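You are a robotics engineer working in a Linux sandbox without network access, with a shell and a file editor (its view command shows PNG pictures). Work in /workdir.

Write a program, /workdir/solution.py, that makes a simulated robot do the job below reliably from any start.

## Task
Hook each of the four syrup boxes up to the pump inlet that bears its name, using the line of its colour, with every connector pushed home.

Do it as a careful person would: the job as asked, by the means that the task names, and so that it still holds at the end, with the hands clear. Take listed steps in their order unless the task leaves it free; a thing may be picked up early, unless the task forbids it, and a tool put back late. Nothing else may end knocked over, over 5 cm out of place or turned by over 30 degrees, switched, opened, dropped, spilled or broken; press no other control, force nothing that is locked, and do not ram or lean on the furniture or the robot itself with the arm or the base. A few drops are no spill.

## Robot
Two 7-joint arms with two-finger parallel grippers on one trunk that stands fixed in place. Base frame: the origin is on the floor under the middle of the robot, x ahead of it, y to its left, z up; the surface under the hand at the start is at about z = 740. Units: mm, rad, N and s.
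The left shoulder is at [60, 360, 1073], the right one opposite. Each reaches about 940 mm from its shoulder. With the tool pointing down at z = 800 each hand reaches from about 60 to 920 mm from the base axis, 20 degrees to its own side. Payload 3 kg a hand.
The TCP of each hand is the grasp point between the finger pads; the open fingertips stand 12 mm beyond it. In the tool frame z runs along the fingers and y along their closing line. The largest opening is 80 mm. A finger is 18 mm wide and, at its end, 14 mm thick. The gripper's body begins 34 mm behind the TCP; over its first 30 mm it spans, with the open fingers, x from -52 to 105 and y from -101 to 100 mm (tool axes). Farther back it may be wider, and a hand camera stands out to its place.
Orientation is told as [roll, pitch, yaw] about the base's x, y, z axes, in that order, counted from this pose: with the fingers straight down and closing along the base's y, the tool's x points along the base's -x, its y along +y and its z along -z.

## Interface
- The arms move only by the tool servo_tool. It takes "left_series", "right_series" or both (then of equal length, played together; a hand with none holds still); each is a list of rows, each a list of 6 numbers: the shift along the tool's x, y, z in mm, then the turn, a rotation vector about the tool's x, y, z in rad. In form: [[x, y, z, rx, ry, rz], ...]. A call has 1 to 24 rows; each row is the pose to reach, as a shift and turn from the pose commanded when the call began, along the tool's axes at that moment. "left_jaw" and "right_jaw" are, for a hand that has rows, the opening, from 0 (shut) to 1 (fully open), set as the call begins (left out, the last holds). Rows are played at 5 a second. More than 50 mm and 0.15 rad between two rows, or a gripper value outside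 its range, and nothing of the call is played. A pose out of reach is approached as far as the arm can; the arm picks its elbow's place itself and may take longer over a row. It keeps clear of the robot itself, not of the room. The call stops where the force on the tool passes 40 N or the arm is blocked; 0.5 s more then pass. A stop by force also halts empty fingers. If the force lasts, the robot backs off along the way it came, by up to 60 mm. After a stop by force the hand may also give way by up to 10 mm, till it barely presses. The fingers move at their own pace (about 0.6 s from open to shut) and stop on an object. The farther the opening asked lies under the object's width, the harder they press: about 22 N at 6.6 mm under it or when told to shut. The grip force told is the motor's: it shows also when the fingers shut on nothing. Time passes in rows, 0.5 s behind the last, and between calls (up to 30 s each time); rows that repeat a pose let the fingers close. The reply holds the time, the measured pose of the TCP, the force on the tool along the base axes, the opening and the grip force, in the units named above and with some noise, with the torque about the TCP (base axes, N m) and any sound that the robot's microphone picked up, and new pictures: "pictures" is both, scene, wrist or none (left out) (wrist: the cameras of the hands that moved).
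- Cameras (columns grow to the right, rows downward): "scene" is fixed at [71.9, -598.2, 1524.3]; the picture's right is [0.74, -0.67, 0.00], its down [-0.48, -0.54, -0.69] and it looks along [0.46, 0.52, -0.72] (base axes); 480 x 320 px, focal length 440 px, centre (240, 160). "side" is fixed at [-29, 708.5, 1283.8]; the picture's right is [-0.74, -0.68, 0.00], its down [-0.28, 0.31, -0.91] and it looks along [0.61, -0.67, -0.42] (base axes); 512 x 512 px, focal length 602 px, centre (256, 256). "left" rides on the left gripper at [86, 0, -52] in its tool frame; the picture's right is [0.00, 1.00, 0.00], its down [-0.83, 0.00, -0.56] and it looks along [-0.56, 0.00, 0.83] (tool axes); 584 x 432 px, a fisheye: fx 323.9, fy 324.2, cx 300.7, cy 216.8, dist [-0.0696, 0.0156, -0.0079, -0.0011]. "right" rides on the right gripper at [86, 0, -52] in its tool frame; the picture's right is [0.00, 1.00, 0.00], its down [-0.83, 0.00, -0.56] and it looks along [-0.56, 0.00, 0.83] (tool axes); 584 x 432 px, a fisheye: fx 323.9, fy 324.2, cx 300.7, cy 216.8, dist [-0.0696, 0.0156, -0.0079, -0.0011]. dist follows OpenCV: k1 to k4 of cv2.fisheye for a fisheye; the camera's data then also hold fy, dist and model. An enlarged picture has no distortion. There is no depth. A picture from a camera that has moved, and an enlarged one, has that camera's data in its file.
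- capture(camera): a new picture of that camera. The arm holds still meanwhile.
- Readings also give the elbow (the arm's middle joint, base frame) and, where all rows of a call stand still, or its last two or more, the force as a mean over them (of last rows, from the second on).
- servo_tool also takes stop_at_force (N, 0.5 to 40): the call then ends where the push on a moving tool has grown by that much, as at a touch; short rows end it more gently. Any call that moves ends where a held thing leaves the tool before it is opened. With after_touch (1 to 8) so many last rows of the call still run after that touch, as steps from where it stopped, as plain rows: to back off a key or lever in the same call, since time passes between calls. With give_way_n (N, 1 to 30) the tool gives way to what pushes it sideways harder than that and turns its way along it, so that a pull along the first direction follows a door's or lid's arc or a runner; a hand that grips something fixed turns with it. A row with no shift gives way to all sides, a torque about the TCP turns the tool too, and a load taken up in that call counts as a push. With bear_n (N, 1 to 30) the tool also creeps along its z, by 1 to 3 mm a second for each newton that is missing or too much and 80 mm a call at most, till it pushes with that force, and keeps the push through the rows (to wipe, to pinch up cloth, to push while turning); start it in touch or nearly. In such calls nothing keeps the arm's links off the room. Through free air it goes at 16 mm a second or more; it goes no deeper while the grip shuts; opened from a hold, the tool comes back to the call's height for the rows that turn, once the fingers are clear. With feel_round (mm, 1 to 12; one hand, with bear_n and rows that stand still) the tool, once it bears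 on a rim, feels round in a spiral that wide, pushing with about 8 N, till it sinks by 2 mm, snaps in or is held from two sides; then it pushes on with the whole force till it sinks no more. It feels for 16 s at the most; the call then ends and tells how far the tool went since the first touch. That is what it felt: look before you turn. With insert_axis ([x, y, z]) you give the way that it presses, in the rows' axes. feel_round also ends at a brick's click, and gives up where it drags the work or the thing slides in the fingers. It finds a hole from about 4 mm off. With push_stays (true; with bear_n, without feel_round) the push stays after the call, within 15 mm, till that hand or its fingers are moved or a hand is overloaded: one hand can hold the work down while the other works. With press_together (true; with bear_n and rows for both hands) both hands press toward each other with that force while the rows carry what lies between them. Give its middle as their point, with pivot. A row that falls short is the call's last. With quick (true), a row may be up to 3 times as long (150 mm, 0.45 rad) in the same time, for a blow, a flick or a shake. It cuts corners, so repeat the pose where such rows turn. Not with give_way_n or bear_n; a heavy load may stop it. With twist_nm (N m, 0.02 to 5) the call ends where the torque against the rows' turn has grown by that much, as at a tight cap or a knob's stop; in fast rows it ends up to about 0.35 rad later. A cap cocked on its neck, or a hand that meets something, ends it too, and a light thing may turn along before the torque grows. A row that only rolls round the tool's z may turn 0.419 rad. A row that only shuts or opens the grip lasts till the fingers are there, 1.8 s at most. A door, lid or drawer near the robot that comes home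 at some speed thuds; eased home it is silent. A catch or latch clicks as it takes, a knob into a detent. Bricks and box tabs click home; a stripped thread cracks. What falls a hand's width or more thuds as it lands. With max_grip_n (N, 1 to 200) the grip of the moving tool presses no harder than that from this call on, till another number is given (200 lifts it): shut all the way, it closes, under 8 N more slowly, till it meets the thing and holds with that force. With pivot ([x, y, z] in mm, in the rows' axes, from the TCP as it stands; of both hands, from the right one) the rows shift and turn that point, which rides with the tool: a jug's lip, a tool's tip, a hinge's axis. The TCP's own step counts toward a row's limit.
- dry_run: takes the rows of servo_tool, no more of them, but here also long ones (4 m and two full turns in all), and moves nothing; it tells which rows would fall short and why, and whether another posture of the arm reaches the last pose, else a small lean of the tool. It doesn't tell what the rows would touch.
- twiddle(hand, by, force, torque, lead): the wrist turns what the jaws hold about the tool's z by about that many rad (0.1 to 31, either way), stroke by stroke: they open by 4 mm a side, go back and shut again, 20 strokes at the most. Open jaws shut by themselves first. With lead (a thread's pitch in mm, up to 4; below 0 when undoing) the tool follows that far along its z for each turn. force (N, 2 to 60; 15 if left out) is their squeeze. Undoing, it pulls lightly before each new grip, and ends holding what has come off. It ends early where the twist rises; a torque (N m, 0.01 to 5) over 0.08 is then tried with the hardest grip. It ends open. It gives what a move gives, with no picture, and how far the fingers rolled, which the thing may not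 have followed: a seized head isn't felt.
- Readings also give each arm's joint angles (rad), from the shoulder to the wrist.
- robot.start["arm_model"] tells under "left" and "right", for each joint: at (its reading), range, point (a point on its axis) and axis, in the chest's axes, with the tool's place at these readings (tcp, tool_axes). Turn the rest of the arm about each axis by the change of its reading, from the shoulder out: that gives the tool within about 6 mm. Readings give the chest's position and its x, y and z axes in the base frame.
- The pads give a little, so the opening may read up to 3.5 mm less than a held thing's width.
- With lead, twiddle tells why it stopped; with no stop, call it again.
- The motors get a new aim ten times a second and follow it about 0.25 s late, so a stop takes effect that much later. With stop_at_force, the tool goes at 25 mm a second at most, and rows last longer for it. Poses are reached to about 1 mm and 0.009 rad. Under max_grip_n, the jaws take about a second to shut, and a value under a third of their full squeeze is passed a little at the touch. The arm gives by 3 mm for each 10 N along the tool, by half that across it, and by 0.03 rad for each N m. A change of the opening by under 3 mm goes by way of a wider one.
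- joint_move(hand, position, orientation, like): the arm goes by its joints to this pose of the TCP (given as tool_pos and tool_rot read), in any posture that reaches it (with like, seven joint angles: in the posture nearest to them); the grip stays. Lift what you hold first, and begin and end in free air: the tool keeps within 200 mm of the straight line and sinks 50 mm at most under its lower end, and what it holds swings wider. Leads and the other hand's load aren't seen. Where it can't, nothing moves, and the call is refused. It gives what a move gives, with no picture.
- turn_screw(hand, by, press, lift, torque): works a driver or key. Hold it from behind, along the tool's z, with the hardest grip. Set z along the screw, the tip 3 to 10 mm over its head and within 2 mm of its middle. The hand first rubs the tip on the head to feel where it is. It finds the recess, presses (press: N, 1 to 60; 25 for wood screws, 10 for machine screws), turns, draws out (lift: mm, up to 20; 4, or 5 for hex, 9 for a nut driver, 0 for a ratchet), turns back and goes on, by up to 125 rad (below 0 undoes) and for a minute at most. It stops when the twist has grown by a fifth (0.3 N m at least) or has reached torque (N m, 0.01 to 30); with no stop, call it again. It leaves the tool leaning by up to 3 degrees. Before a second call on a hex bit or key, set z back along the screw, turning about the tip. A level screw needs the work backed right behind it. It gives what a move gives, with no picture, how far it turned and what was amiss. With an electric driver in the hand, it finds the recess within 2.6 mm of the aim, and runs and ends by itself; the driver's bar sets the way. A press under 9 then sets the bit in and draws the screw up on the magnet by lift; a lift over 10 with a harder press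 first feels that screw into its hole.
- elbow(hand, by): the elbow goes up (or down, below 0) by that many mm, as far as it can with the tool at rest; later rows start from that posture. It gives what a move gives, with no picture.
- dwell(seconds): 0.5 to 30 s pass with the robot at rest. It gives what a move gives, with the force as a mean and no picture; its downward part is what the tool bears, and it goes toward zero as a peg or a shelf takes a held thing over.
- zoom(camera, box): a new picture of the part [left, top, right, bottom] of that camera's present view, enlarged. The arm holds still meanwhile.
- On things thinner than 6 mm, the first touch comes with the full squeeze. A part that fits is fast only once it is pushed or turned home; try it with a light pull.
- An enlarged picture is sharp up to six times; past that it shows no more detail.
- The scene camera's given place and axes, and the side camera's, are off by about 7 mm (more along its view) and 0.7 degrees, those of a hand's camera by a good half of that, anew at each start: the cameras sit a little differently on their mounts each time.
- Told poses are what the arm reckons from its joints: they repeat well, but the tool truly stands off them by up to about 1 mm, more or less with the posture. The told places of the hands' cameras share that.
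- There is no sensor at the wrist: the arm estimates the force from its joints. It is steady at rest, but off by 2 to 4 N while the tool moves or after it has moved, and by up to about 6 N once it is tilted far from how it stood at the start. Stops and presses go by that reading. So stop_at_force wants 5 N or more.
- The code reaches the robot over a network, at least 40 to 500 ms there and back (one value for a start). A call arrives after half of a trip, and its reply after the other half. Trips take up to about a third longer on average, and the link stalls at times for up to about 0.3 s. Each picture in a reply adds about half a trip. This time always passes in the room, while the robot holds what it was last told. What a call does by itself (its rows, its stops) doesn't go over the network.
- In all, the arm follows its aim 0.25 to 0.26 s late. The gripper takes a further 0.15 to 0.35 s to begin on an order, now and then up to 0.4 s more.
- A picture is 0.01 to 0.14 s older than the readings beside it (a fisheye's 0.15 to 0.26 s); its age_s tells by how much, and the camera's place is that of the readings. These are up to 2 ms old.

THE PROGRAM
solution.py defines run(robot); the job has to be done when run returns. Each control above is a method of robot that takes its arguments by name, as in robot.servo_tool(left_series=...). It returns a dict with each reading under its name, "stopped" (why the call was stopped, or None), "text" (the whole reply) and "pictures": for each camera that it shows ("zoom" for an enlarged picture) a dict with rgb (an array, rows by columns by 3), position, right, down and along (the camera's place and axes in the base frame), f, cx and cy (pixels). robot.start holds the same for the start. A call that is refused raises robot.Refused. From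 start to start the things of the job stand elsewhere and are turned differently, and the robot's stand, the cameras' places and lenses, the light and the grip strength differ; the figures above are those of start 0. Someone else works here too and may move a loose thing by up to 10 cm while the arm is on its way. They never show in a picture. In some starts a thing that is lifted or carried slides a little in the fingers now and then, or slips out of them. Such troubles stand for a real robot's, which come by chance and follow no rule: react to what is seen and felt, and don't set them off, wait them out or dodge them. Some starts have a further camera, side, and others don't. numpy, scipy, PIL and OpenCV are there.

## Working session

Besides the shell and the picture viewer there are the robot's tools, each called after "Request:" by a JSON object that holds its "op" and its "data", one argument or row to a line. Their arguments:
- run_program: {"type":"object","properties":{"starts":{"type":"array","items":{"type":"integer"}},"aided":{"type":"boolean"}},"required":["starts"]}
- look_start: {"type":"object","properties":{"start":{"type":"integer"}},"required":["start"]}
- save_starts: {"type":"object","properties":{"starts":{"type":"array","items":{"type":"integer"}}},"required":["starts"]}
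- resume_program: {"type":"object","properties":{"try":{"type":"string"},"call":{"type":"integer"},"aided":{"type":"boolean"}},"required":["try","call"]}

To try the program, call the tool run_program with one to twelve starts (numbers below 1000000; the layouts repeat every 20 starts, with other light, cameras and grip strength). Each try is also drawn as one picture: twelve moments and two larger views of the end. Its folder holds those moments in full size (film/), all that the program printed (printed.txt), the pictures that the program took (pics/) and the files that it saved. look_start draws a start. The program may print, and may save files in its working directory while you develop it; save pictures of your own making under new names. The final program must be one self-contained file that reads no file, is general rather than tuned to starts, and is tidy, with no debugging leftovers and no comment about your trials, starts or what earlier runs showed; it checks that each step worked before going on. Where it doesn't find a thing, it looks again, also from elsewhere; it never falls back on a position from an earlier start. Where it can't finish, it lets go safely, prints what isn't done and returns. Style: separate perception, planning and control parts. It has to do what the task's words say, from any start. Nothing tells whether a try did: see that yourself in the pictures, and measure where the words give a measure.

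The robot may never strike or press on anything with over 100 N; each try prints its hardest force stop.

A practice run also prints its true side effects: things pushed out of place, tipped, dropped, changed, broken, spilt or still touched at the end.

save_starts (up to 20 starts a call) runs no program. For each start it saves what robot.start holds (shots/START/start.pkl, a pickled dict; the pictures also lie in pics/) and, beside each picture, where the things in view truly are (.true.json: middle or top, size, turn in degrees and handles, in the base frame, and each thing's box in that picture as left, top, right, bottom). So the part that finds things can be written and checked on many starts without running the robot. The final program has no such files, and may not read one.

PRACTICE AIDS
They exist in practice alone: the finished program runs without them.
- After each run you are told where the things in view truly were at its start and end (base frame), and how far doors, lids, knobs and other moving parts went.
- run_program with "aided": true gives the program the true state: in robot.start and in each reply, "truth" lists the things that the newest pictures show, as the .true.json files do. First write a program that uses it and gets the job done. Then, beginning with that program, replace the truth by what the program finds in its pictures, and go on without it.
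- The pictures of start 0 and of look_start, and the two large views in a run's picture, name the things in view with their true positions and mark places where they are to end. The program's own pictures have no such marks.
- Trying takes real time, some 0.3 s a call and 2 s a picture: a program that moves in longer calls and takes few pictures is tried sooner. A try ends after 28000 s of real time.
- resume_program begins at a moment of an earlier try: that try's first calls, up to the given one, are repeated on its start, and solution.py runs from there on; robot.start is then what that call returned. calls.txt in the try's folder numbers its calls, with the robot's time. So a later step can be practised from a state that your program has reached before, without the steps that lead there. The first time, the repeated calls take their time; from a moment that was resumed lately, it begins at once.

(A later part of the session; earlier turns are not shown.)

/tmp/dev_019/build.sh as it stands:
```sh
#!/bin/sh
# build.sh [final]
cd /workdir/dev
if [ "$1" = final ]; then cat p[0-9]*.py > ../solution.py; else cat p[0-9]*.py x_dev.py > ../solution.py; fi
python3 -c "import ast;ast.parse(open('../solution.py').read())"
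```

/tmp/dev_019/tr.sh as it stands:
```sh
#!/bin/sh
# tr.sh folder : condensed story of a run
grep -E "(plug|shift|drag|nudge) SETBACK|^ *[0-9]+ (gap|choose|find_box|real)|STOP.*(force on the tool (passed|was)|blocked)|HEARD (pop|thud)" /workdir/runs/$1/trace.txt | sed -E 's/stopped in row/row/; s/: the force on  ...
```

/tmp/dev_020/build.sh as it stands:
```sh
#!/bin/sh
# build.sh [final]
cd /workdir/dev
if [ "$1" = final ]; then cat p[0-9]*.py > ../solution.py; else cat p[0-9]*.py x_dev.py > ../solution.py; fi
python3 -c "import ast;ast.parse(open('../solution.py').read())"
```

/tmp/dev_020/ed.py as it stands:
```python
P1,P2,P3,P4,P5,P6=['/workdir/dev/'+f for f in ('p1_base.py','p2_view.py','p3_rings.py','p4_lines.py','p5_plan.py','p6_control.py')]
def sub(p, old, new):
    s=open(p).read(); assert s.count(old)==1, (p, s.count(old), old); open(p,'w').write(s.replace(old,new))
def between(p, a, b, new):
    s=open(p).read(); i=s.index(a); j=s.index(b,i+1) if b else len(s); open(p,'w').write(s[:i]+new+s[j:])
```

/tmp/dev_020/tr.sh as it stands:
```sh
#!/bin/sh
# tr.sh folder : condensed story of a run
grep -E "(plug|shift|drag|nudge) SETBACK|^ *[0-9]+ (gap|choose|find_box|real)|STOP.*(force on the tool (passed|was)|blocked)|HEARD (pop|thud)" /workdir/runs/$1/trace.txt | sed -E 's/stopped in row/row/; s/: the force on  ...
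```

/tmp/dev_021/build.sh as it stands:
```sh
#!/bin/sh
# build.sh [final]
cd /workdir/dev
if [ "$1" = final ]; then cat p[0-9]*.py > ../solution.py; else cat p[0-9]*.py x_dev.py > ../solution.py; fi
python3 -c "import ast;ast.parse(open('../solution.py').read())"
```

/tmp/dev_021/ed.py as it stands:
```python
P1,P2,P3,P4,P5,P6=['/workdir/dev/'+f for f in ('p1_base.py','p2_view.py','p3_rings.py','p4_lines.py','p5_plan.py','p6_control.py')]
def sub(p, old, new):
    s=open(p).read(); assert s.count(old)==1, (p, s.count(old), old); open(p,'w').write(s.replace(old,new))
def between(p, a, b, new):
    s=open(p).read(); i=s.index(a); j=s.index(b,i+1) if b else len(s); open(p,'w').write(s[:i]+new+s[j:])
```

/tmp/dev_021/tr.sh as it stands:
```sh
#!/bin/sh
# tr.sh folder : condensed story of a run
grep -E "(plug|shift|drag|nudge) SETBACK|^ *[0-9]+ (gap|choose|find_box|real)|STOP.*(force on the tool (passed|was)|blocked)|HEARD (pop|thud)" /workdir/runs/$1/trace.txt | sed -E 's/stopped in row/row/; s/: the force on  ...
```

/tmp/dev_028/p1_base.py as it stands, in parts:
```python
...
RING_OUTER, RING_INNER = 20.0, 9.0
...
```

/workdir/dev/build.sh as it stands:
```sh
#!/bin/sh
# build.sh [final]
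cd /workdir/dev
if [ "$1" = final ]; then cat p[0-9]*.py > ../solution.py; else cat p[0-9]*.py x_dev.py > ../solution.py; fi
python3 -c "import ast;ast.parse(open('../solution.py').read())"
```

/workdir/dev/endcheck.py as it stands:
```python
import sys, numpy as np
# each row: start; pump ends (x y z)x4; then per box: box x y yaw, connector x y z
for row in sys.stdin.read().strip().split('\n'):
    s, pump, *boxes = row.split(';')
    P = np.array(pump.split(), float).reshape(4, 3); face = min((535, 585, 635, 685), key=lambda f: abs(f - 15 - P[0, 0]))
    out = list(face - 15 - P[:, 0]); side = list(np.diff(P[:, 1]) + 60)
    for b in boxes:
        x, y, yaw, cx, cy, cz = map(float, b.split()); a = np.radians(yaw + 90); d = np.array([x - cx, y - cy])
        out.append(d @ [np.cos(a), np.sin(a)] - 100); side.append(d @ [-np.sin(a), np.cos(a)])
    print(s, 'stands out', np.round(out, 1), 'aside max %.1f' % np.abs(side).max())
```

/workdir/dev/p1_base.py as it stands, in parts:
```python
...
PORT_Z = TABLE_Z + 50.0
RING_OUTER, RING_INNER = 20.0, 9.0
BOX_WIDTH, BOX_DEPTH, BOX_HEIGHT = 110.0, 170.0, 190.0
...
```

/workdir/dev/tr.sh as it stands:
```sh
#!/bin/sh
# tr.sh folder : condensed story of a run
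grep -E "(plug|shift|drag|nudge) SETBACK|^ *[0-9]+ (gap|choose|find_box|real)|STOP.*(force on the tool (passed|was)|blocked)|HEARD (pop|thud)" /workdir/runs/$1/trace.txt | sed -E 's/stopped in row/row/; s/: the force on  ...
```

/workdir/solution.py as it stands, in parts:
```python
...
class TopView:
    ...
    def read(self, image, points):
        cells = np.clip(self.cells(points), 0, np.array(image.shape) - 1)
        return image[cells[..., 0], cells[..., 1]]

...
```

```bash
cd /workdir/dev; cat > lint.py <<'EOF'
import ast, re, collections, builtins, symtable
src = open('/workdir/solution.py').read(); tree = ast.parse(src); lines = src.split('\n')
loads = collections.Counter()
for n in ast.walk(tree):
    if isinstance(n, ast.Name) and isinstance(n.ctx, ast.Load): loads[n.id] += 1
    if isinstance(n, ast.Attribute) and isinstance(n.ctx, ast.Load): loads[n.attr] += 1
defined = set()
for n in ast.walk(tree):
    if isinstance(n, (ast.FunctionDef, ast.ClassDef)): defined.add(n.name)
    if isinstance(n, ast.alias): defined.add(n.asname or n.name)
    if isinstance(n, ast.Name) and isinstance(n.ctx, ast.Store): defined.add(n.id)
    if isinstance(n, ast.Attribute) and isinstance(n.ctx, ast.Store): defined.add(n.attr)
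print('unused', sorted(d for d in defined if not loads[d] and not d.startswith('_')))
top = symtable.symtable(src, 's', 'exec'); known = {s.get_name() for s in top.get_symbols() if s.is_assigned() or s.is_imported() or s.is_namespace()} | set(dir(builtins))
def walk(t):
    for s in t.get_symbols():
        if s.is_global() and s.is_referenced() and s.get_name() not in known: print('undefined', s.get_name(), t.get_name())
    for c in t.get_children(): walk(c)
walk(top)
for f in ast.walk(tree):
    if isinstance(f, ast.FunctionDef):
        used = {n.id for n in ast.walk(f) if isinstance(n, ast.Name) and isinstance(n.ctx, ast.Load)}
        for a in f.args.args:
            if a.arg not in used and not a.arg.startswith('_'): print('unused arg', f.name, a.arg)
        for n in ast.walk(f):
            if isinstance(n, ast.Name) and isinstance(n.ctx, ast.Store) and n.id not in used and n.id != '_': print('unused local', f.name, n.id)
print('long', [i + 1 for i, l in enumerate(lines) if len(l) > 120], 'trailing', [i + 1 for i, l in enumerate(lines) if l != l.rstrip()])
for m in re.finditer(r'(\n+)(?=# ====|# ----|def |class |@)', src):
    at = src.count('\n', 0, m.end()) + 1
    if len(m.group(1)) not in (1, 3): print('blank lines', len(m.group(1)) - 1, 'before line', at, lines[at - 1][:40])
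print([l.strip() for l in lines if l.strip().startswith('#') and '====' not in l]); print([l.strip() for l in lines if re.search(r'print\(|open\(|truth|pickle', l)]); print(len(lines))
EOF
./build.sh final; python3 lint.py; ./build.sh
```

```text
unused ['RING_INNER']
long [] trailing []
blank lines 1 before line 16 # ======================================
blank lines 1 before line 141 class View:
blank lines 1 before line 244 @dataclass
['# Shapes and frames (mm)', "# A connector's frame has its origin in the middle of the body and its x along the spigot.", '# Perception', '# ---- Ports ---------------------------------------------------------------------------', '# ---- Lines ---------------------------------------------------------------------------', '# Planning', '# Control', "# The left camera's place, heading and lean (degrees); the right one's are their mirror image.", "# The left camera's places for looking down on the table, counted from the pump's foot on the floor."]
['print(f"Not done: the {SYRUPS[port.colour]} line is not home in its {port.kind} port.")', 'print(f"Trying again: {setback}.")', 'print(f"Trying again: the {port.colour} connector has come out of its {port.kind} port.")']
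1832
```

```bash
cd /workdir/dev; python3 - <<'EOF'
exec(open('/workdir/dev/ed.py').read())
sub(P1,"RING_OUTER, RING_INNER = 20.0, 9.0","RING_OUTER = 20.0")
sub(P2,"======\n\nclass View:","======\n\n\nclass View:")
sub(P3,"------\n\n@dataclass\nclass Ring:","------\n\n\n@dataclass\nclass Ring:")
EOF
./build.sh final; python3 lint.py | head -4; ./build.sh
```

```text
unused []
long [] trailing []
blank lines 1 before line 16 # ======================================
['# Shapes and frames (mm)', "# A connector's frame has its origin in the middle of the body and its x along the spigot.", '# Perception', '# ---- Ports ---------------------------------------------------------------------------', '# ---- Lines ---------------------------------------------------------------------------', '# Planning', '# Control', "# The left camera's place, heading and lean (degrees); the right one's are their mirror image.", "# The left camera's places for looking down on the table, counted from the pump's foot on the floor."]
```

Request:
{"op": "run_program", "data": {
  "starts": [124,125,126,127,128,129,130,131,137,141,144,150]
}}

```text
start 124: the program ran to its end; ended at 1087 s after 475 calls; force stops 0; side effects: none; picture: runs/029_start124/film.png
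truly, at the start (base frame, mm): orange syrup line middle [259.0, -60.0, 744.0]; orange connector middle [232.0, 227.0, 751.0], turned -10.0 degrees; orange connector middle [343.0, -339.0, 751.0], turned -169.0 degrees; red syrup line middle [297.0, 56.0, 744.0]; red connector middle [253.0, 347.0, 751.0], turned 4.0 degrees; red connector middle [286.0, -232.0, 751.0], turned 163.0 degrees; brown syrup line middle [413.0, 120.0, 744.0]; brown connector middle [396.0, 413.0, 751.0], turned 2.0 degrees; brown connector middle [361.0, -162.0, 751.0], turned 151.0 degrees; green syrup line middle [382.0, 48.0, 745.0]; green connector middle [362.0, 310.0, 751.0], turned -31.0 degrees; green connector middle [449.0, -218.0, 751.0], turned 172.0 degrees; orange syrup box middle [611.0, -175.0, 835.0], turned -86.0 degrees; tea syrup box middle [546.0, -310.0, 835.0], turned -88.0 degrees; lime syrup box middle [609.0, 246.0, 835.0], turned -94.0 degrees; cola syrup box middle [544.0, 386.0, 835.0], turned -91.0 degrees
truly, at the end (base frame, mm): orange syrup line middle [380.0, -44.0, 762.0]; orange connector middle [520.0, 123.0, 790.0], turned -89.0 degrees; orange connector middle [510.0, -182.0, 789.0], turned -87.0 degrees; red syrup line middle [365.0, 184.0, 764.0]; red connector middle [443.0, 387.0, 789.0], turned -91.0 degrees; red connector middle [520.0, 63.0, 790.0], turned -90.0 degrees; brown syrup line middle [388.0, -96.0, 764.0]; brown connector middle [520.0, 3.0, 790.0], turned -91.0 degrees; brown connector middle [446.0, -313.0, 790.0], turned 91.0 degrees; green syrup line middle [378.0, 100.0, 759.0]; green connector middle [508.0, 252.0, 790.0], turned -92.0 degrees; green connector middle [520.0, -57.0, 790.0], turned -91.0 degrees; cola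 syrup box middle [544.0, 386.0, 835.0], turned -91.0 degrees; tea syrup box middle [546.0, -310.0, 835.0], turned -88.0 degrees; lime syrup box middle [609.0, 246.0, 835.0], turned -94.0 degrees; orange syrup box middle [611.0, -175.0, 835.0], turned -86.0 degrees

start 125: the program ran to its end; ended at 945 s after 432 calls; force stops 0; side effects: none; picture: runs/029_start125/film.png
truly, at the start (base frame, mm): orange syrup line middle [366.0, 36.0, 744.0]; orange connector middle [371.0, 331.0, 751.0], turned -1.0 degrees; orange connector middle [356.0, -259.0, 751.0], turned 179.0 degrees; red syrup line middle [461.0, 162.0, 744.0]; red connector middle [531.0, 448.0, 751.0], turned -17.0 degrees; red connector middle [411.0, -128.0, 751.0], turned 168.0 degrees; brown syrup line middle [502.0, -93.0, 744.0]; brown connector middle [492.0, 201.0, 751.0], turned 4.0 degrees; brown connector middle [507.0, -386.0, 751.0], turned -178.0 degrees; green syrup line middle [556.0, 60.0, 744.0]; green connector middle [564.0, 354.0, 751.0], turned -8.0 degrees; green connector middle [575.0, -235.0, 751.0], turned -174.0 degrees; lime syrup box middle [660.0, 260.0, 835.0], turned -82.0 degrees; cola syrup box middle [685.0, 423.0, 835.0], turned -76.0 degrees; orange syrup box middle [715.0, -193.0, 835.0], turned -86.0 degrees; tea syrup box middle [720.0, -332.0, 835.0], turned -90.0 degrees
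truly, at the end (base frame, mm): orange syrup line middle [492.0, -46.0, 765.0]; orange connector middle [620.0, 123.0, 790.0], turned -90.0 degrees; orange connector middle [616.0, -201.0, 790.0], turned -85.0 degrees; red syrup line middle [496.0, 174.0, 762.0]; red connector middle [588.0, 398.0, 789.0], turned -75.0 degrees; red connector middle [620.0, 63.0, 790.0], turned -89.0 degrees; brown syrup line middle [516.0, -120.0, 761.0]; brown connector middle [620.0, 3.0, 790.0], turned -90.0 degrees; brown connector middle [620.0, -332.0, 790.0], turned -90.0 degrees; green syrup line middle [465.0, 101.0, 758.0]; green connector middle [560.0, 246.0, 789.0], turned -82.0 degrees; green connector middle [620.0, -57.0, 790.0], turned -90.0 degrees; cola syrup box middle [685.0, 423.0, 835.0], turned -76.0 degrees; lime syrup box middle [660.0, 260.0, 835.0], turned -82.0 degrees; tea syrup box middle [720.0, -332.0, 835.0], turned -90.0 degrees; orange syrup box middle [715.0, -193.0, 835.0], turned -85.0 degrees

start 126: the program ran to its end; ended at 1138 s after 508 calls; force stops 0; side effects: none; picture: runs/029_start126/film.png
truly, at the start (base frame, mm): orange syrup line middle [377.0, -41.0, 744.0]; orange connector middle [335.0, 251.0, 751.0], turned 8.0 degrees; orange connector middle [415.0, -334.0, 751.0], turned -172.0 degrees; red syrup line middle [395.0, 119.0, 745.0]; red connector middle [394.0, 415.0, 751.0], turned 0.0 degrees; red connector middle [385.0, -176.0, 754.0], turned 178.0 degrees; brown syrup line middle [435.0, 40.0, 745.0]; brown connector middle [458.0, 335.0, 751.0], turned -5.0 degrees; brown connector middle [418.0, -254.0, 756.0], turned 178.0 degrees; green syrup line middle [521.0, 41.0, 744.0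]; green connector middle [544.0, 335.0, 751.0], turned -5.0 degrees; green connector middle [493.0, -253.0, 751.0], turned 175.0 degrees; cola syrup box middle [694.0, 430.0, 835.0], turned -62.0 degrees; lime syrup box middle [690.0, 230.0, 835.0], turned -94.0 degrees; orange syrup box middle [690.0, -176.0, 835.0], turned -74.0 degrees; tea syrup box middle [698.0, -380.0, 835.0], turned -122.0 degrees
truly, at the end (base frame, mm): orange syrup line middle [475.0, -49.0, 764.0]; orange connector middle [620.0, 123.0, 790.0], turned -90.0 degrees; orange connector middle [593.0, -203.0, 790.0], turned -76.0 degrees; red syrup line middle [478.0, 195.0, 762.0]; red connector middle [605.0, 383.0, 790.0], turned -62.0 degrees; red connector middle [620.0, 63.0, 790.0], turned -90.0 degrees; brown syrup line middle [483.0, -138.0, 761.0]; brown connector middle [620.0, 3.0, 790.0], turned -90.0 degrees; brown connector middle [613.0, -327.0, 790.0], turned -122.0 degrees; green syrup line middle [476.0, 100.0, 759.0]; green connector middle [602.0, 242.0, 790.0], turned -96.0 degrees; green connector middle [620.0, -57.0, 790.0], turned -90.0 degrees; tea syrup box middle [698.0, -380.0, 835.0], turned -122.0 degrees; cola syrup box middle [694.0, 430.0, 835.0], turned -62.0 degrees; lime syrup box middle [702.0, 232.0, 835.0], turned -96.0 degrees; orange syrup box middle [690.0, -176.0, 835.0], turned -74.0 degrees
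Trying again: the connector didn't click home.

start 127: the program ran to its end; ended at 968 s after 481 calls; force stops 0; side effects: none; picture: runs/029_start127/film.png
truly, at the start (base frame, mm): orange syrup line middle [358.0, 10.0, 744.0]; orange connector middle [332.0, 304.0, 751.0], turned 5.0 degrees; orange connector middle [380.0, -284.0, 751.0], turned -175.0 degrees; red syrup line middle [420.0, 93.0, 744.0]; red connector middle [407.0, 388.0, 751.0], turned 2.0 degrees; red connector middle [429.0, -202.0, 751.0], turned -178.0 degrees; brown syrup line middle [461.0, 113.0, 744.0]; brown connector middle [448.0, 409.0, 751.0], turned 4.0 degrees; brown connector middle [460.0, -182.0, 751.0], turned -180.0 degrees; green syrup line middle [506.0, -6.0, 744.0]; green connector middle [545.0, 286.0, 751.0], turned -8.0 degrees; green connector middle [463.0, -298.0, 751.0], turned 172.0 degrees; lime syrup box middle [680.0, 299.0, 835.0], turned -95.0 degrees; orange syrup box middle [668.0, -118.0, 835.0], turned -94.0 degrees; cola syrup box middle [702.0, 451.0, 835.0], turned -90.0 degrees; tea syrup box middle [695.0, -273.0, 835.0], turned -98.0 degrees
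truly, at the end (base frame, mm): orange syrup line middle [467.0, 34.0, 765.0]; orange connector middle [620.0, 173.0, 790.0], turned -90.0 degrees; orange connector middle [568.0, -111.0, 791.0], turned -93.0 degrees; red syrup line middle [504.0, 235.0, 762.0]; red connector middle [602.0, 451.0, 790.0], turned -90.0 degrees; red connector middle [620.0, 113.0, 790.0], turned -90.0 degrees; brown syrup line middle [500.0, -46.0, 762.0]; brown connector middle [620.0, 53.0, 790.0], turned -90.0 degrees; brown connector middle [596.0, -260.0, 790.0], turned -98.0 degrees; green syrup line middle [511.0, 131.0, 760.0]; green connector middle [580.0, 307.0, 790.0], turned -95.0 degrees; green connector middle [619.0, -7.0, 790.0], turned -89.0 degrees; lime syrup box middle [680.0, 299.0, 835.0], turned -95.0 degrees; cola syrup box middle [702.0, 451.0, 835.0], turned -90.0 degrees; tea syrup box middle [695.0, -273.0, 835.0], turned -98.0 degrees; orange syrup box middle [669.0, -118.0, 835.0], turned -94.0 degrees

start 128: the program ran to its end; ended at 1227 s after 487 calls; force stops 0; side effects: none; picture: runs/029_start128/film.png
truly, at the start (base frame, mm): orange syrup line middle [463.0, -157.0, 746.0]; orange connector middle [425.0, 129.0, 751.0], turned 21.0 degrees; orange connector middle [451.0, -450.0, 751.0], turned 177.0 degrees; red syrup line middle [390.0, -68.0, 744.0]; red connector middle [403.0, 226.0, 751.0], turned -3.0 degrees; red connector middle [372.0, -363.0, 751.0], turned 177.0 degrees; brown syrup line middle [485.0, 24.0, 746.0]; brown connector middle [456.0, 314.0, 751.0], turned 15.0 degrees; brown connector middle [532.0, -265.0, 751.0], turned -163.0 degrees; green syrup line middle [578.0, -71.0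, 744.0]; green connector middle [560.0, 224.0, 751.0], turned 3.0 degrees; green connector middle [593.0, -365.0, 751.0], turned -177.0 degrees; lime syrup box middle [679.0, 186.0, 835.0], turned -90.0 degrees; cola syrup box middle [715.0, 355.0, 835.0], turned -89.0 degrees; orange syrup box middle [679.0, -234.0, 835.0], turned -92.0 degrees; tea syrup box middle [719.0, -379.0, 835.0], turned -87.0 degrees
truly, at the end (base frame, mm): orange syrup line middle [478.0, -109.0, 763.0]; orange connector middle [620.0, 73.0, 790.0], turned -90.0 degrees; orange connector middle [578.0, -230.0, 790.0], turned -92.0 degrees; red syrup line middle [485.0, 176.0, 763.0]; red connector middle [615.0, 352.0, 789.0], turned -90.0 degrees; red connector middle [620.0, 13.0, 790.0], turned -90.0 degrees; brown syrup line middle [487.0, -211.0, 762.0]; brown connector middle [620.0, -47.0, 790.0], turned -90.0 degrees; brown connector middle [619.0, -384.0, 790.0], turned -87.0 degrees; green syrup line middle [464.0, 43.0, 758.0]; green connector middle [579.0, 185.0, 790.0], turned -90.0 degrees; green connector middle [620.0, -107.0, 790.0], turned -90.0 degrees; tea syrup box middle [719.0, -379.0, 835.0], turned -87.0 degrees; cola syrup box middle [715.0, 355.0, 835.0], turned -89.0 degrees; orange syrup box middle [679.0, -234.0, 835.0], turned -92.0 degrees; lime syrup box middle [679.0, 186.0, 835.0], turned -90.0 degrees
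Trying again: the left hand fell short.

start 129: the program ran to its end; ended at 1266 s after 486 calls; force stops 0; side effects: none; picture: runs/029_start129/film.png
truly, at the start (base frame, mm): orange syrup line middle [393.0, -159.0, 745.0]; orange connector middle [343.0, 122.0, 751.0], turned 28.0 degrees; orange connector middle [397.0, -453.0, 751.0], turned -179.0 degrees; red syrup line middle [399.0, 15.0, 746.0]; red connector middle [369.0, 307.0, 751.0], turned 1.0 degrees; red connector middle [442.0, -277.0, 751.0], turned -172.0 degrees; brown syrup line middle [547.0, -60.0, 744.0]; brown connector middle [488.0, 230.0, 751.0], turned 9.0 degrees; brown connector middle [583.0, -352.0, 751.0], turned -171.0 degrees; green syrup line middle [499.0, -98.0, 746.0]; green connector middle [546.0, 179.0, 751.0], turned 8.0 degrees; green connector middle [523.0, -368.0, 751.0], turned -146.0 degrees; lime syrup box middle [662.0, 141.0, 835.0], turned -92.0 degrees; cola syrup box middle [698.0, 322.0, 835.0], turned -74.0 degrees; orange syrup box middle [709.0, -288.0, 835.0], turned -104.0 degrees; tea syrup box middle [720.0, -432.0, 835.0], turned -90.0 degrees
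truly, at the end (base frame, mm): orange syrup line middle [480.0, -136.0, 762.0]; orange connector middle [620.0, 23.0, 790.0], turned -90.0 degrees; orange connector middle [611.0, -264.0, 789.0], turned -104.0 degrees; red syrup line middle [489.0, 87.0, 762.0]; red connector middle [602.0, 294.0, 790.0], turned -74.0 degrees; red connector middle [620.0, -37.0, 790.0], turned -89.0 degrees; brown syrup line middle [520.0, -210.0, 765.0]; brown connector middle [620.0, -96.0, 790.0], turned -91.0 degrees; brown connector middle [620.0, -431.0, 790.0], turned -91.0 degrees; green syrup line middle [496.0, -66.0, 762.0]; green connector middle [562.0, 144.0, 790.0], turned -91.0 degrees; green connector middle [620.0, -157.0, 790.0], turned -89.0 degrees; cola syrup box middle [698.0, 322.0, 835.0], turned -74.0 degrees; tea syrup box middle [720.0, -432.0, 835.0], turned -90.0 degrees; orange syrup box middle [709.0, -288.0, 835.0], turned -104.0 degrees; lime syrup box middle [662.0, 141.0, 835.0], turned -92.0 degrees

start 130: the program ran to its end; ended at 980 s after 469 calls; force stops 0; side effects: none; picture: runs/029_start130/film.png
truly, at the start (base frame, mm): orange syrup line middle [260.0, -77.0, 744.0]; orange connector middle [254.0, 218.0, 751.0], turned 1.0 degrees; orange connector middle [262.0, -372.0, 751.0], turned -179.0 degrees; red syrup line middle [286.0, 117.0, 744.0]; red connector middle [260.0, 411.0, 751.0], turned 5.0 degrees; red connector middle [308.0, -177.0, 751.0], turned -175.0 degrees; brown syrup line middle [449.0, 135.0, 744.0]; brown connector middle [421.0, 429.0, 751.0], turned 5.0 degrees; brown connector middle [472.0, -159.0, 751.0], turned -175.0 degrees; green syrup line middle [390.0, 77.0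, 744.0]; green connector middle [377.0, 372.0, 751.0], turned 2.0 degrees; green connector middle [399.0, -218.0, 751.0], turned -178.0 degrees; cola syrup box middle [596.0, 432.0, 835.0], turned -72.0 degrees; lime syrup box middle [612.0, 253.0, 835.0], turned -82.0 degrees; orange syrup box middle [597.0, -172.0, 835.0], turned -86.0 degrees; tea syrup box middle [602.0, -332.0, 835.0], turned -84.0 degrees
truly, at the end (base frame, mm): orange syrup line middle [370.0, -31.0, 761.0]; orange connector middle [520.0, 123.0, 789.0], turned -90.0 degrees; orange connector middle [497.0, -178.0, 790.0], turned -87.0 degrees; red syrup line middle [403.0, 178.0, 765.0]; red connector middle [501.0, 401.0, 789.0], turned -71.0 degrees; red connector middle [520.0, 63.0, 790.0], turned -90.0 degrees; brown syrup line middle [403.0, -142.0, 764.0]; brown connector middle [520.0, 3.0, 790.0], turned -90.0 degrees; brown connector middle [503.0, -343.0, 790.0], turned 96.0 degrees; green syrup line middle [378.0, 88.0, 758.0]; green connector middle [513.0, 239.0, 790.0], turned -81.0 degrees; green connector middle [520.0, -57.0, 790.0], turned -90.0 degrees; cola syrup box middle [596.0, 432.0, 835.0], turned -72.0 degrees; tea syrup box middle [602.0, -332.0, 835.0], turned -84.0 degrees; lime syrup box middle [612.0, 253.0, 835.0], turned -82.0 degrees; orange syrup box middle [597.0, -172.0, 835.0], turned -86.0 degrees
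Trying again: the left hand lost its hold.

start 131: the program ran to its end; ended at 924 s after 429 calls; force stops 0; side effects: none; picture: runs/029_start131/film.png
truly, at the start (base frame, mm): orange syrup line middle [324.0, -9.0, 744.0]; orange connector middle [316.0, 286.0, 751.0], turned 1.0 degrees; orange connector middle [328.0, -304.0, 751.0], turned -179.0 degrees; red syrup line middle [423.0, 128.0, 744.0]; red connector middle [444.0, 422.0, 751.0], turned -5.0 degrees; red connector middle [398.0, -166.0, 751.0], turned 176.0 degrees; brown syrup line middle [473.0, 123.0, 744.0]; brown connector middle [502.0, 417.0, 751.0], turned -6.0 degrees; brown connector middle [440.0, -170.0, 751.0], turned 174.0 degrees; green syrup line middle [502.0, -45.0, 744.0]; green connector middle [527.0, 249.0, 751.0], turned -5.0 degrees; green connector middle [473.0, -338.0, 751.0], turned 175.0 degrees; orange syrup box middle [670.0, -192.0, 835.0], turned -90.0 degrees; tea syrup box middle [660.0, -331.0, 835.0], turned -93.0 degrees; lime syrup box middle [670.0, 258.0, 835.0], turned -90.0 degrees; cola syrup box middle [653.0, 395.0, 835.0], turned -82.0 degrees
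truly, at the end (base frame, mm): orange syrup line middle [433.0, -31.0, 762.0]; orange connector middle [570.0, 123.0, 790.0], turned -90.0 degrees; orange connector middle [570.0, -192.0, 789.0], turned -90.0 degrees; red syrup line middle [441.0, 181.0, 763.0]; red connector middle [554.0, 381.0, 790.0], turned -82.0 degrees; red connector middle [570.0, 63.0, 789.0], turned -90.0 degrees; brown syrup line middle [453.0, -118.0, 763.0]; brown connector middle [570.0, 3.0, 790.0], turned -90.0 degrees; brown connector middle [561.0, -325.0, 790.0], turned -94.0 degrees; green syrup line middle [438.0, 84.0, 758.0]; green connector middle [569.0, 258.0, 789.0], turned -90.0 degrees; green connector middle [570.0, -57.0, 790.0], turned -90.0 degrees; cola syrup box middle [653.0, 395.0, 835.0], turned -82.0 degrees; tea syrup box middle [660.0, -331.0, 835.0], turned -93.0 degrees; lime syrup box middle [670.0, 258.0, 835.0], turned -90.0 degrees; orange syrup box middle [670.0, -192.0, 835.0], turned -90.0 degrees

start 137: the program ran to its end; ended at 1409 s after 627 calls; force stops 0; side effects: none; picture: runs/029_start137/film.png
truly, at the start (base frame, mm): orange syrup line middle [268.0, 107.0, 744.0]; orange connector middle [253.0, 402.0, 751.0], turned 3.0 degrees; orange connector middle [280.0, -188.0, 751.0], turned -177.0 degrees; red syrup line middle [338.0, -19.0, 744.0]; red connector middle [330.0, 276.0, 751.0], turned 1.0 degrees; red connector middle [342.0, -314.0, 751.0], turned -179.0 degrees; brown syrup line middle [376.0, 62.0, 744.0]; brown connector middle [366.0, 357.0, 751.0], turned 2.0 degrees; brown connector middle [382.0, -233.0, 751.0], turned -178.0 degrees; green syrup line middle [485.0, 143.0, 744.0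]; green connector middle [483.0, 435.0, 751.0], turned -9.0 degrees; green connector middle [487.0, -151.0, 751.0], turned 180.0 degrees; orange syrup box middle [604.0, -126.0, 835.0], turned -89.0 degrees; tea syrup box middle [555.0, -275.0, 835.0], turned -91.0 degrees; lime syrup box middle [584.0, 293.0, 837.0], turned -102.0 degrees; cola syrup box middle [610.0, 475.0, 835.0], turned -76.0 degrees
truly, at the end (base frame, mm): orange syrup line middle [387.0, 21.0, 774.0]; orange connector middle [520.0, 173.0, 790.0], turned -90.0 degrees; orange connector middle [504.0, -127.0, 790.0], turned -89.0 degrees; red syrup line middle [400.0, 232.0, 770.0]; red connector middle [513.0, 450.0, 789.0], turned -76.0 degrees; red connector middle [520.0, 113.0, 790.0], turned -90.0 degrees; brown syrup line middle [384.0, -55.0, 766.0]; brown connector middle [520.0, 53.0, 790.0], turned -90.0 degrees; brown connector middle [455.0, -273.0, 789.0], turned -92.0 degrees; green syrup line middle [372.0, 153.0, 758.0]; green connector middle [486.0, 310.0, 790.0], turned -100.0 degrees; green connector middle [520.0, -7.0, 790.0], turned -90.0 degrees; tea syrup box middle [555.0, -275.0, 835.0], turned -91.0 degrees; lime syrup box middle [585.0, 292.0, 835.0], turned -101.0 degrees; cola syrup box middle [610.0, 475.0, 835.0], turned -76.0 degrees; orange syrup box middle [604.0, -126.0, 835.0], turned -89.0 degrees
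Trying again: the left hand fell short.

start 141: the program ran to its end; ended at 1629 s after 625 calls; force stops 0; side effects: none; picture: runs/029_start141/film.png
truly, at the start (base frame, mm): orange syrup line middle [262.0, 91.0, 744.0]; orange connector middle [241.0, 386.0, 751.0], turned 4.0 degrees; orange connector middle [279.0, -203.0, 751.0], turned -176.0 degrees; red syrup line middle [335.0, 8.0, 744.0]; red connector middle [333.0, 303.0, 751.0], turned 0.0 degrees; red connector middle [332.0, -287.0, 751.0], turned 180.0 degrees; brown syrup line middle [474.0, -43.0, 744.0]; brown connector middle [481.0, 253.0, 751.0], turned -4.0 degrees; brown connector middle [477.0, -338.0, 751.0], turned -178.0 degrees; green syrup line middle [456.0, 192.0, 744.0]; green connector middle [468.0, 487.0, 751.0], turned -3.0 degrees; green connector middle [439.0, -103.0, 751.0], turned 177.0 degrees; orange syrup box middle [585.0, -126.0, 835.0], turned -100.0 degrees; lime syrup box middle [610.0, 291.0, 835.0], turned -94.0 degrees; tea syrup box middle [607.0, -301.0, 835.0], turned -114.0 degrees; cola syrup box middle [600.0, 437.0, 835.0], turned -91.0 degrees
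truly, at the end (base frame, mm): orange syrup line middle [361.0, 47.0, 761.0]; orange connector middle [520.0, 173.0, 790.0], turned -90.0 degrees; orange connector middle [486.0, -109.0, 789.0], turned -100.0 degrees; red syrup line middle [387.0, 244.0, 764.0]; red connector middle [500.0, 439.0, 790.0], turned -91.0 degrees; red connector middle [520.0, 113.0, 790.0], turned -90.0 degrees; brown syrup line middle [400.0, -50.0, 763.0]; brown connector middle [520.0, 53.0, 790.0], turned -90.0 degrees; brown connector middle [516.0, -260.0, 790.0], turned -114.0 degrees; green syrup line middle [378.0, 152.0, 761.0]; green connector middle [510.0, 298.0, 790.0], turned -93.0 degrees; green connector middle [520.0, -7.0, 790.0], turned -90.0 degrees; cola syrup box middle [600.0, 437.0, 835.0], turned -91.0 degrees; tea syrup box middle [607.0, -301.0, 835.0], turned -114.0 degrees; lime syrup box middle [610.0, 291.0, 835.0], turned -94.0 degrees; orange syrup box middle [585.0, -126.0, 835.0], turned -100.0 degrees
Trying again: the left hand fell short.

start 144: the program ran to its end; ended at 1017 s after 479 calls; force stops 0; side effects: none; picture: runs/029_start144/film.png
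truly, at the start (base frame, mm): orange syrup line middle [259.0, -60.0, 744.0]; orange connector middle [232.0, 227.0, 751.0], turned -10.0 degrees; orange connector middle [343.0, -339.0, 751.0], turned -169.0 degrees; red syrup line middle [297.0, 56.0, 744.0]; red connector middle [254.0, 346.0, 751.0], turned 4.0 degrees; red connector middle [286.0, -232.0, 751.0], turned 163.0 degrees; brown syrup line middle [414.0, 120.0, 744.0]; brown connector middle [396.0, 413.0, 751.0], turned 2.0 degrees; brown connector middle [361.0, -162.0, 751.0], turned 151.0 degrees; green syrup line middle [382.0, 48.0, 745.0]; green connector middle [362.0, 310.0, 751.0], turned -31.0 degrees; green connector middle [449.0, -218.0, 751.0], turned 172.0 degrees; cola syrup box middle [544.0, 386.0, 835.0], turned -91.0 degrees; lime syrup box middle [609.0, 246.0, 835.0], turned -94.0 degrees; orange syrup box middle [611.0, -175.0, 835.0], turned -86.0 degrees; tea syrup box middle [546.0, -311.0, 835.0], turned -88.0 degrees
truly, at the end (base frame, mm): orange syrup line middle [379.0, -42.0, 761.0]; orange connector middle [519.0, 123.0, 790.0], turned -90.0 degrees; orange connector middle [511.0, -182.0, 789.0], turned -87.0 degrees; red syrup line middle [365.0, 185.0, 763.0]; red connector middle [444.0, 387.0, 790.0], turned -89.0 degrees; red connector middle [520.0, 63.0, 790.0], turned -90.0 degrees; brown syrup line middle [389.0, -95.0, 765.0]; brown connector middle [520.0, 3.0, 790.0], turned -90.0 degrees; brown connector middle [445.0, -314.0, 789.0], turned 91.0 degrees; green syrup line middle [378.0, 100.0, 760.0]; green connector middle [508.0, 252.0, 790.0], turned -92.0 degrees; green connector middle [520.0, -57.0, 790.0], turned -90.0 degrees; cola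 syrup box middle [544.0, 386.0, 835.0], turned -91.0 degrees; tea syrup box middle [546.0, -311.0, 835.0], turned -88.0 degrees; lime syrup box middle [609.0, 246.0, 835.0], turned -94.0 degrees; orange syrup box middle [611.0, -175.0, 835.0], turned -86.0 degrees

start 150: the program ran to its end; ended at 1054 s after 470 calls; force stops 0; side effects: none; picture: runs/029_start150/film.png
truly, at the start (base frame, mm): orange syrup line middle [260.0, -77.0, 744.0]; orange connector middle [254.0, 218.0, 751.0], turned 1.0 degrees; orange connector middle [262.0, -372.0, 751.0], turned -179.0 degrees; red syrup line middle [286.0, 118.0, 744.0]; red connector middle [260.0, 411.0, 751.0], turned 5.0 degrees; red connector middle [309.0, -177.0, 751.0], turned -175.0 degrees; brown syrup line middle [449.0, 135.0, 744.0]; brown connector middle [421.0, 429.0, 751.0], turned 5.0 degrees; brown connector middle [472.0, -159.0, 751.0], turned -175.0 degrees; green syrup line middle [390.0, 77.0, 744.0]; green connector middle [377.0, 372.0, 751.0], turned 2.0 degrees; green connector middle [399.0, -218.0, 751.0], turned -178.0 degrees; lime syrup box middle [612.0, 254.0, 835.0], turned -81.0 degrees; cola syrup box middle [596.0, 433.0, 835.0], turned -72.0 degrees; orange syrup box middle [597.0, -172.0, 835.0], turned -86.0 degrees; tea syrup box middle [602.0, -332.0, 835.0], turned -84.0 degrees
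truly, at the end (base frame, mm): orange syrup line middle [371.0, -25.0, 771.0]; orange connector middle [520.0, 123.0, 790.0], turned -90.0 degrees; orange connector middle [497.0, -178.0, 790.0], turned -88.0 degrees; red syrup line middle [382.0, 202.0, 763.0]; red connector middle [500.0, 402.0, 789.0], turned -73.0 degrees; red connector middle [520.0, 63.0, 790.0], turned -90.0 degrees; brown syrup line middle [427.0, -33.0, 762.0]; brown connector middle [520.0, 3.0, 790.0], turned -90.0 degrees; brown connector middle [510.0, -258.0, 751.0], turned 23.0 degrees; green syrup line middle [377.0, 92.0, 759.0]; green connector middle [513.0, 239.0, 789.0], turned -82.0 degrees; green connector middle [520.0, -57.0, 789.0], turned -90.0 degrees; cola syrup box middle [596.0, 433.0, 835.0], turned -72.0 degrees; tea syrup box middle [602.0, -332.0, 835.0], turned -84.0 degrees; lime syrup box middle [612.0, 254.0, 835.0], turned -81.0 degrees; orange syrup box middle [598.0, -172.0, 835.0], turned -86.0 degrees
Trying again: the hand has no room at the brown connector.
Not done: the tea line is not home in its box port.
```

```bash
cd /workdir/dev; python3 endcheck.py <<'EOF'
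124;520 123 790 520 63 790 520 3 790 520 -57 790;611 -175 -86 510 -182 789;544 386 -91 443 387 789;546 -310 -88 446 -313 790;609 246 -94 508 252 790
125;620 123 790 620 63 790 620 3 790 620 -57 790;715 -193 -85 616 -201 790;685 423 -76 588 398 789;720 -332 -90 620 -332 790;660 260 -82 560 246 789
126;620 123 790 620 63 790 620 3 790 620 -57 790;690 -176 -74 593 -203 790;694 430 -62 605 383 790;698 -380 -122 613 -327 790;702 232 -96 602 242 790
127;620 173 790 620 113 790 620 53 790 619 -7 790;669 -118 -94 568 -111 791;702 451 -90 602 451 790;695 -273 -98 596 -260 790;680 299 -95 580 307 790
128;620 73 790 620 13 790 620 -47 790 620 -107 790;679 -234 -92 578 -230 790;715 355 -89 615 352 789;719 -379 -87 619 -384 790;679 186 -90 579 185 790
129;620 23 790 620 -37 790 620 -96 790 620 -157 790;709 -288 -104 611 -264 789;698 322 -74 602 294 790;720 -432 -90 620 -431 790;662 141 -92 562 144 790
130;520 123 789 520 63 790 520 3 790 520 -57 790;597 -172 -86 497 -178 790;596 432 -72 501 401 789;602 -332 -84 503 -343 790;612 253 -82 513 239 790
131;570 123 790 570 63 789 570 3 790 570 -57 790;670 -192 -90 570 -192 789;653 395 -82 554 381 790;660 -331 -93 561 -325 790;670 258 -90 569 258 789
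137;520 173 790 520 113 790 520 53 790 520 -7 790;604 -126 -89 504 -127 790;610 475 -76 513 450 789;555 -275 -91 455 -273 789;585 292 -101 486 310 790
141;520 173 790 520 113 790 520 53 790 520 -7 790;585 -126 -100 486 -109 789;600 437 -91 500 439 790;607 -301 -114 516 -260 790;610 291 -94 510 298 790
144;519 123 790 520 63 790 520 3 790 520 -57 790;611 -175 -86 511 -182 789;544 386 -91 444 387 790;546 -311 -88 445 -314 789;609 246 -94 508 252 790
EOF
./tr.sh 029_start150 170 | grep -v " gap "; grep -E " scene " ../runs/029_start150/trace.txt | sed 's/ \+/ /g' | grep -o "^ *[0-9]* \|brown [-0-9]* -[0-9]* y[-0-9]*" | tr '\n' ' '
```

```text
124 stands out [0.  0.  0.  0.  1.2 1.  0.  1.2] aside max 1.1
125 stands out [ 0.   0.   0.   0.  -0.7  0.2  0.   1. ] aside max 0.8
126 stands out [0.  0.  0.  0.  0.7 0.6 0.2 0.5] aside max 0.8
127 stands out [ 0.   0.   0.   1.   1.2  0.  -0.2  0.3] aside max 0.9
128 stands out [0.  0.  0.  0.  1.1 0.  0.1 0. ] aside max 1.3
129 stands out [ 0.   0.   0.   0.   0.9 -0.   0.   0. ] aside max 1.0
130 stands out [ 0.   0.   0.   0.   0.2 -0.1 -0.4 -0. ] aside max 1.0
131 stands out [ 0.   0.   0.   0.   0.  -0.  -0.8  1. ] aside max 0.8
137 stands out [0.  0.  0.  0.  0.  0.2 0.  0.6] aside max 1.2
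141 stands out [ 0.   0.   0.   0.   0.4  0.  -0.2  0.2] aside max 0.4
144 stands out [1.  0.  0.  0.  0.2 0.  1.  1.2] aside max 1.1
 37 choose  -> [right Plug right pump:red at 310 -174 y-84 grasp y0 l23 cost 0 roll 0 easy 1 tube 11]
 72 choose  -> [left Shift left pump:brown at 422 430 y93 grasp y-90 l-0 cost 135 goal 310 430 f22 l-0]
 99 choose  -> [right Plug right pump:brown at 311 432 y111 grasp y0 l23 cost 17 roll 0 easy 1 tube 20]
140 choose  -> [left Plug left pump:green at 400 -217 y-87 grasp y0 l23 cost 0 roll 0 easy 1 tube 23]
175 choose  -> [left Shift left pump:orange at 254 217 y90 grasp y-90 l-30 cost 39 goal 342 215 f-15 l-30]
200 choose  -> [left Plug left pump:orange at 336 217 y75 grasp y0 l23 cost 11 roll 10 easy 1 tube 14]
238 choose  -> [right Plug right box:green at 379 367 y93 grasp y0 l23 cost 11 roll 0 easy 1 tube 40]
275 choose  -> [left Shift left box:brown at 504 -259 y-75 grasp y70 l28 cost 143 goal 352 -225 f-16 l28]
277 shift SETBACK the hand has no room at the brown connector
286 choose  -> [left Shift left box:red at 260 421 y93 grasp y-90 l-30 cost 83 goal 348 419 f-12 l-30]
311 choose  -> [right Plug right box:red at 342 424 y69 grasp y0 l27 cost 74 roll 30 easy 1 tube 85]
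350 choose  -> [left Plug left box:orange at 264 -323 y-96 grasp y0 l27 cost 7 roll 0 easy 1 tube 138]
385 choose  -> [None None]
393 find_box box:green P(527 241 790 y8) -> P(527 241 790 y8)
399 find_box box:brown P(518 -341 y6) -> P(517 -341 y5)
403 choose  -> [None None]
409 choose  -> [None None]
417 find_box box:green P(527 241 790 y8) -> P(527 241 790 y8)
423 find_box box:brown P(517 -341 y5) -> P(518 -341 y6)
429 find_box box:red P(515 406 790 y18) -> P(515 406 790 y18)
435 find_box box:orange P(512 -177 789 y3) -> P(512 -177 789 y3)
439 choose  -> [None None]
470 real 1444 s, cpu 49 s
 34  brown 472 -157 y-84  71  brown 473 -157 y-84  96  brown 471 -131 y-81 137  brown 504 -260 y-75 174  brown 504 -260 y-78 199  brown 504 -259 y-78 235  brown 504 -259 y-78 272  brown 504 -259 y-75 285  brown 512 -257 y-66 308  brown 513 -257 y-66 347  brown 510 -256 y-68 385  brown 513 -257 y-63 403  brown 512 -258 y-66 409  brown 513 -256 y-66 439  brown 511 -256 y-66 441  brown 510 -256 y-68 
```

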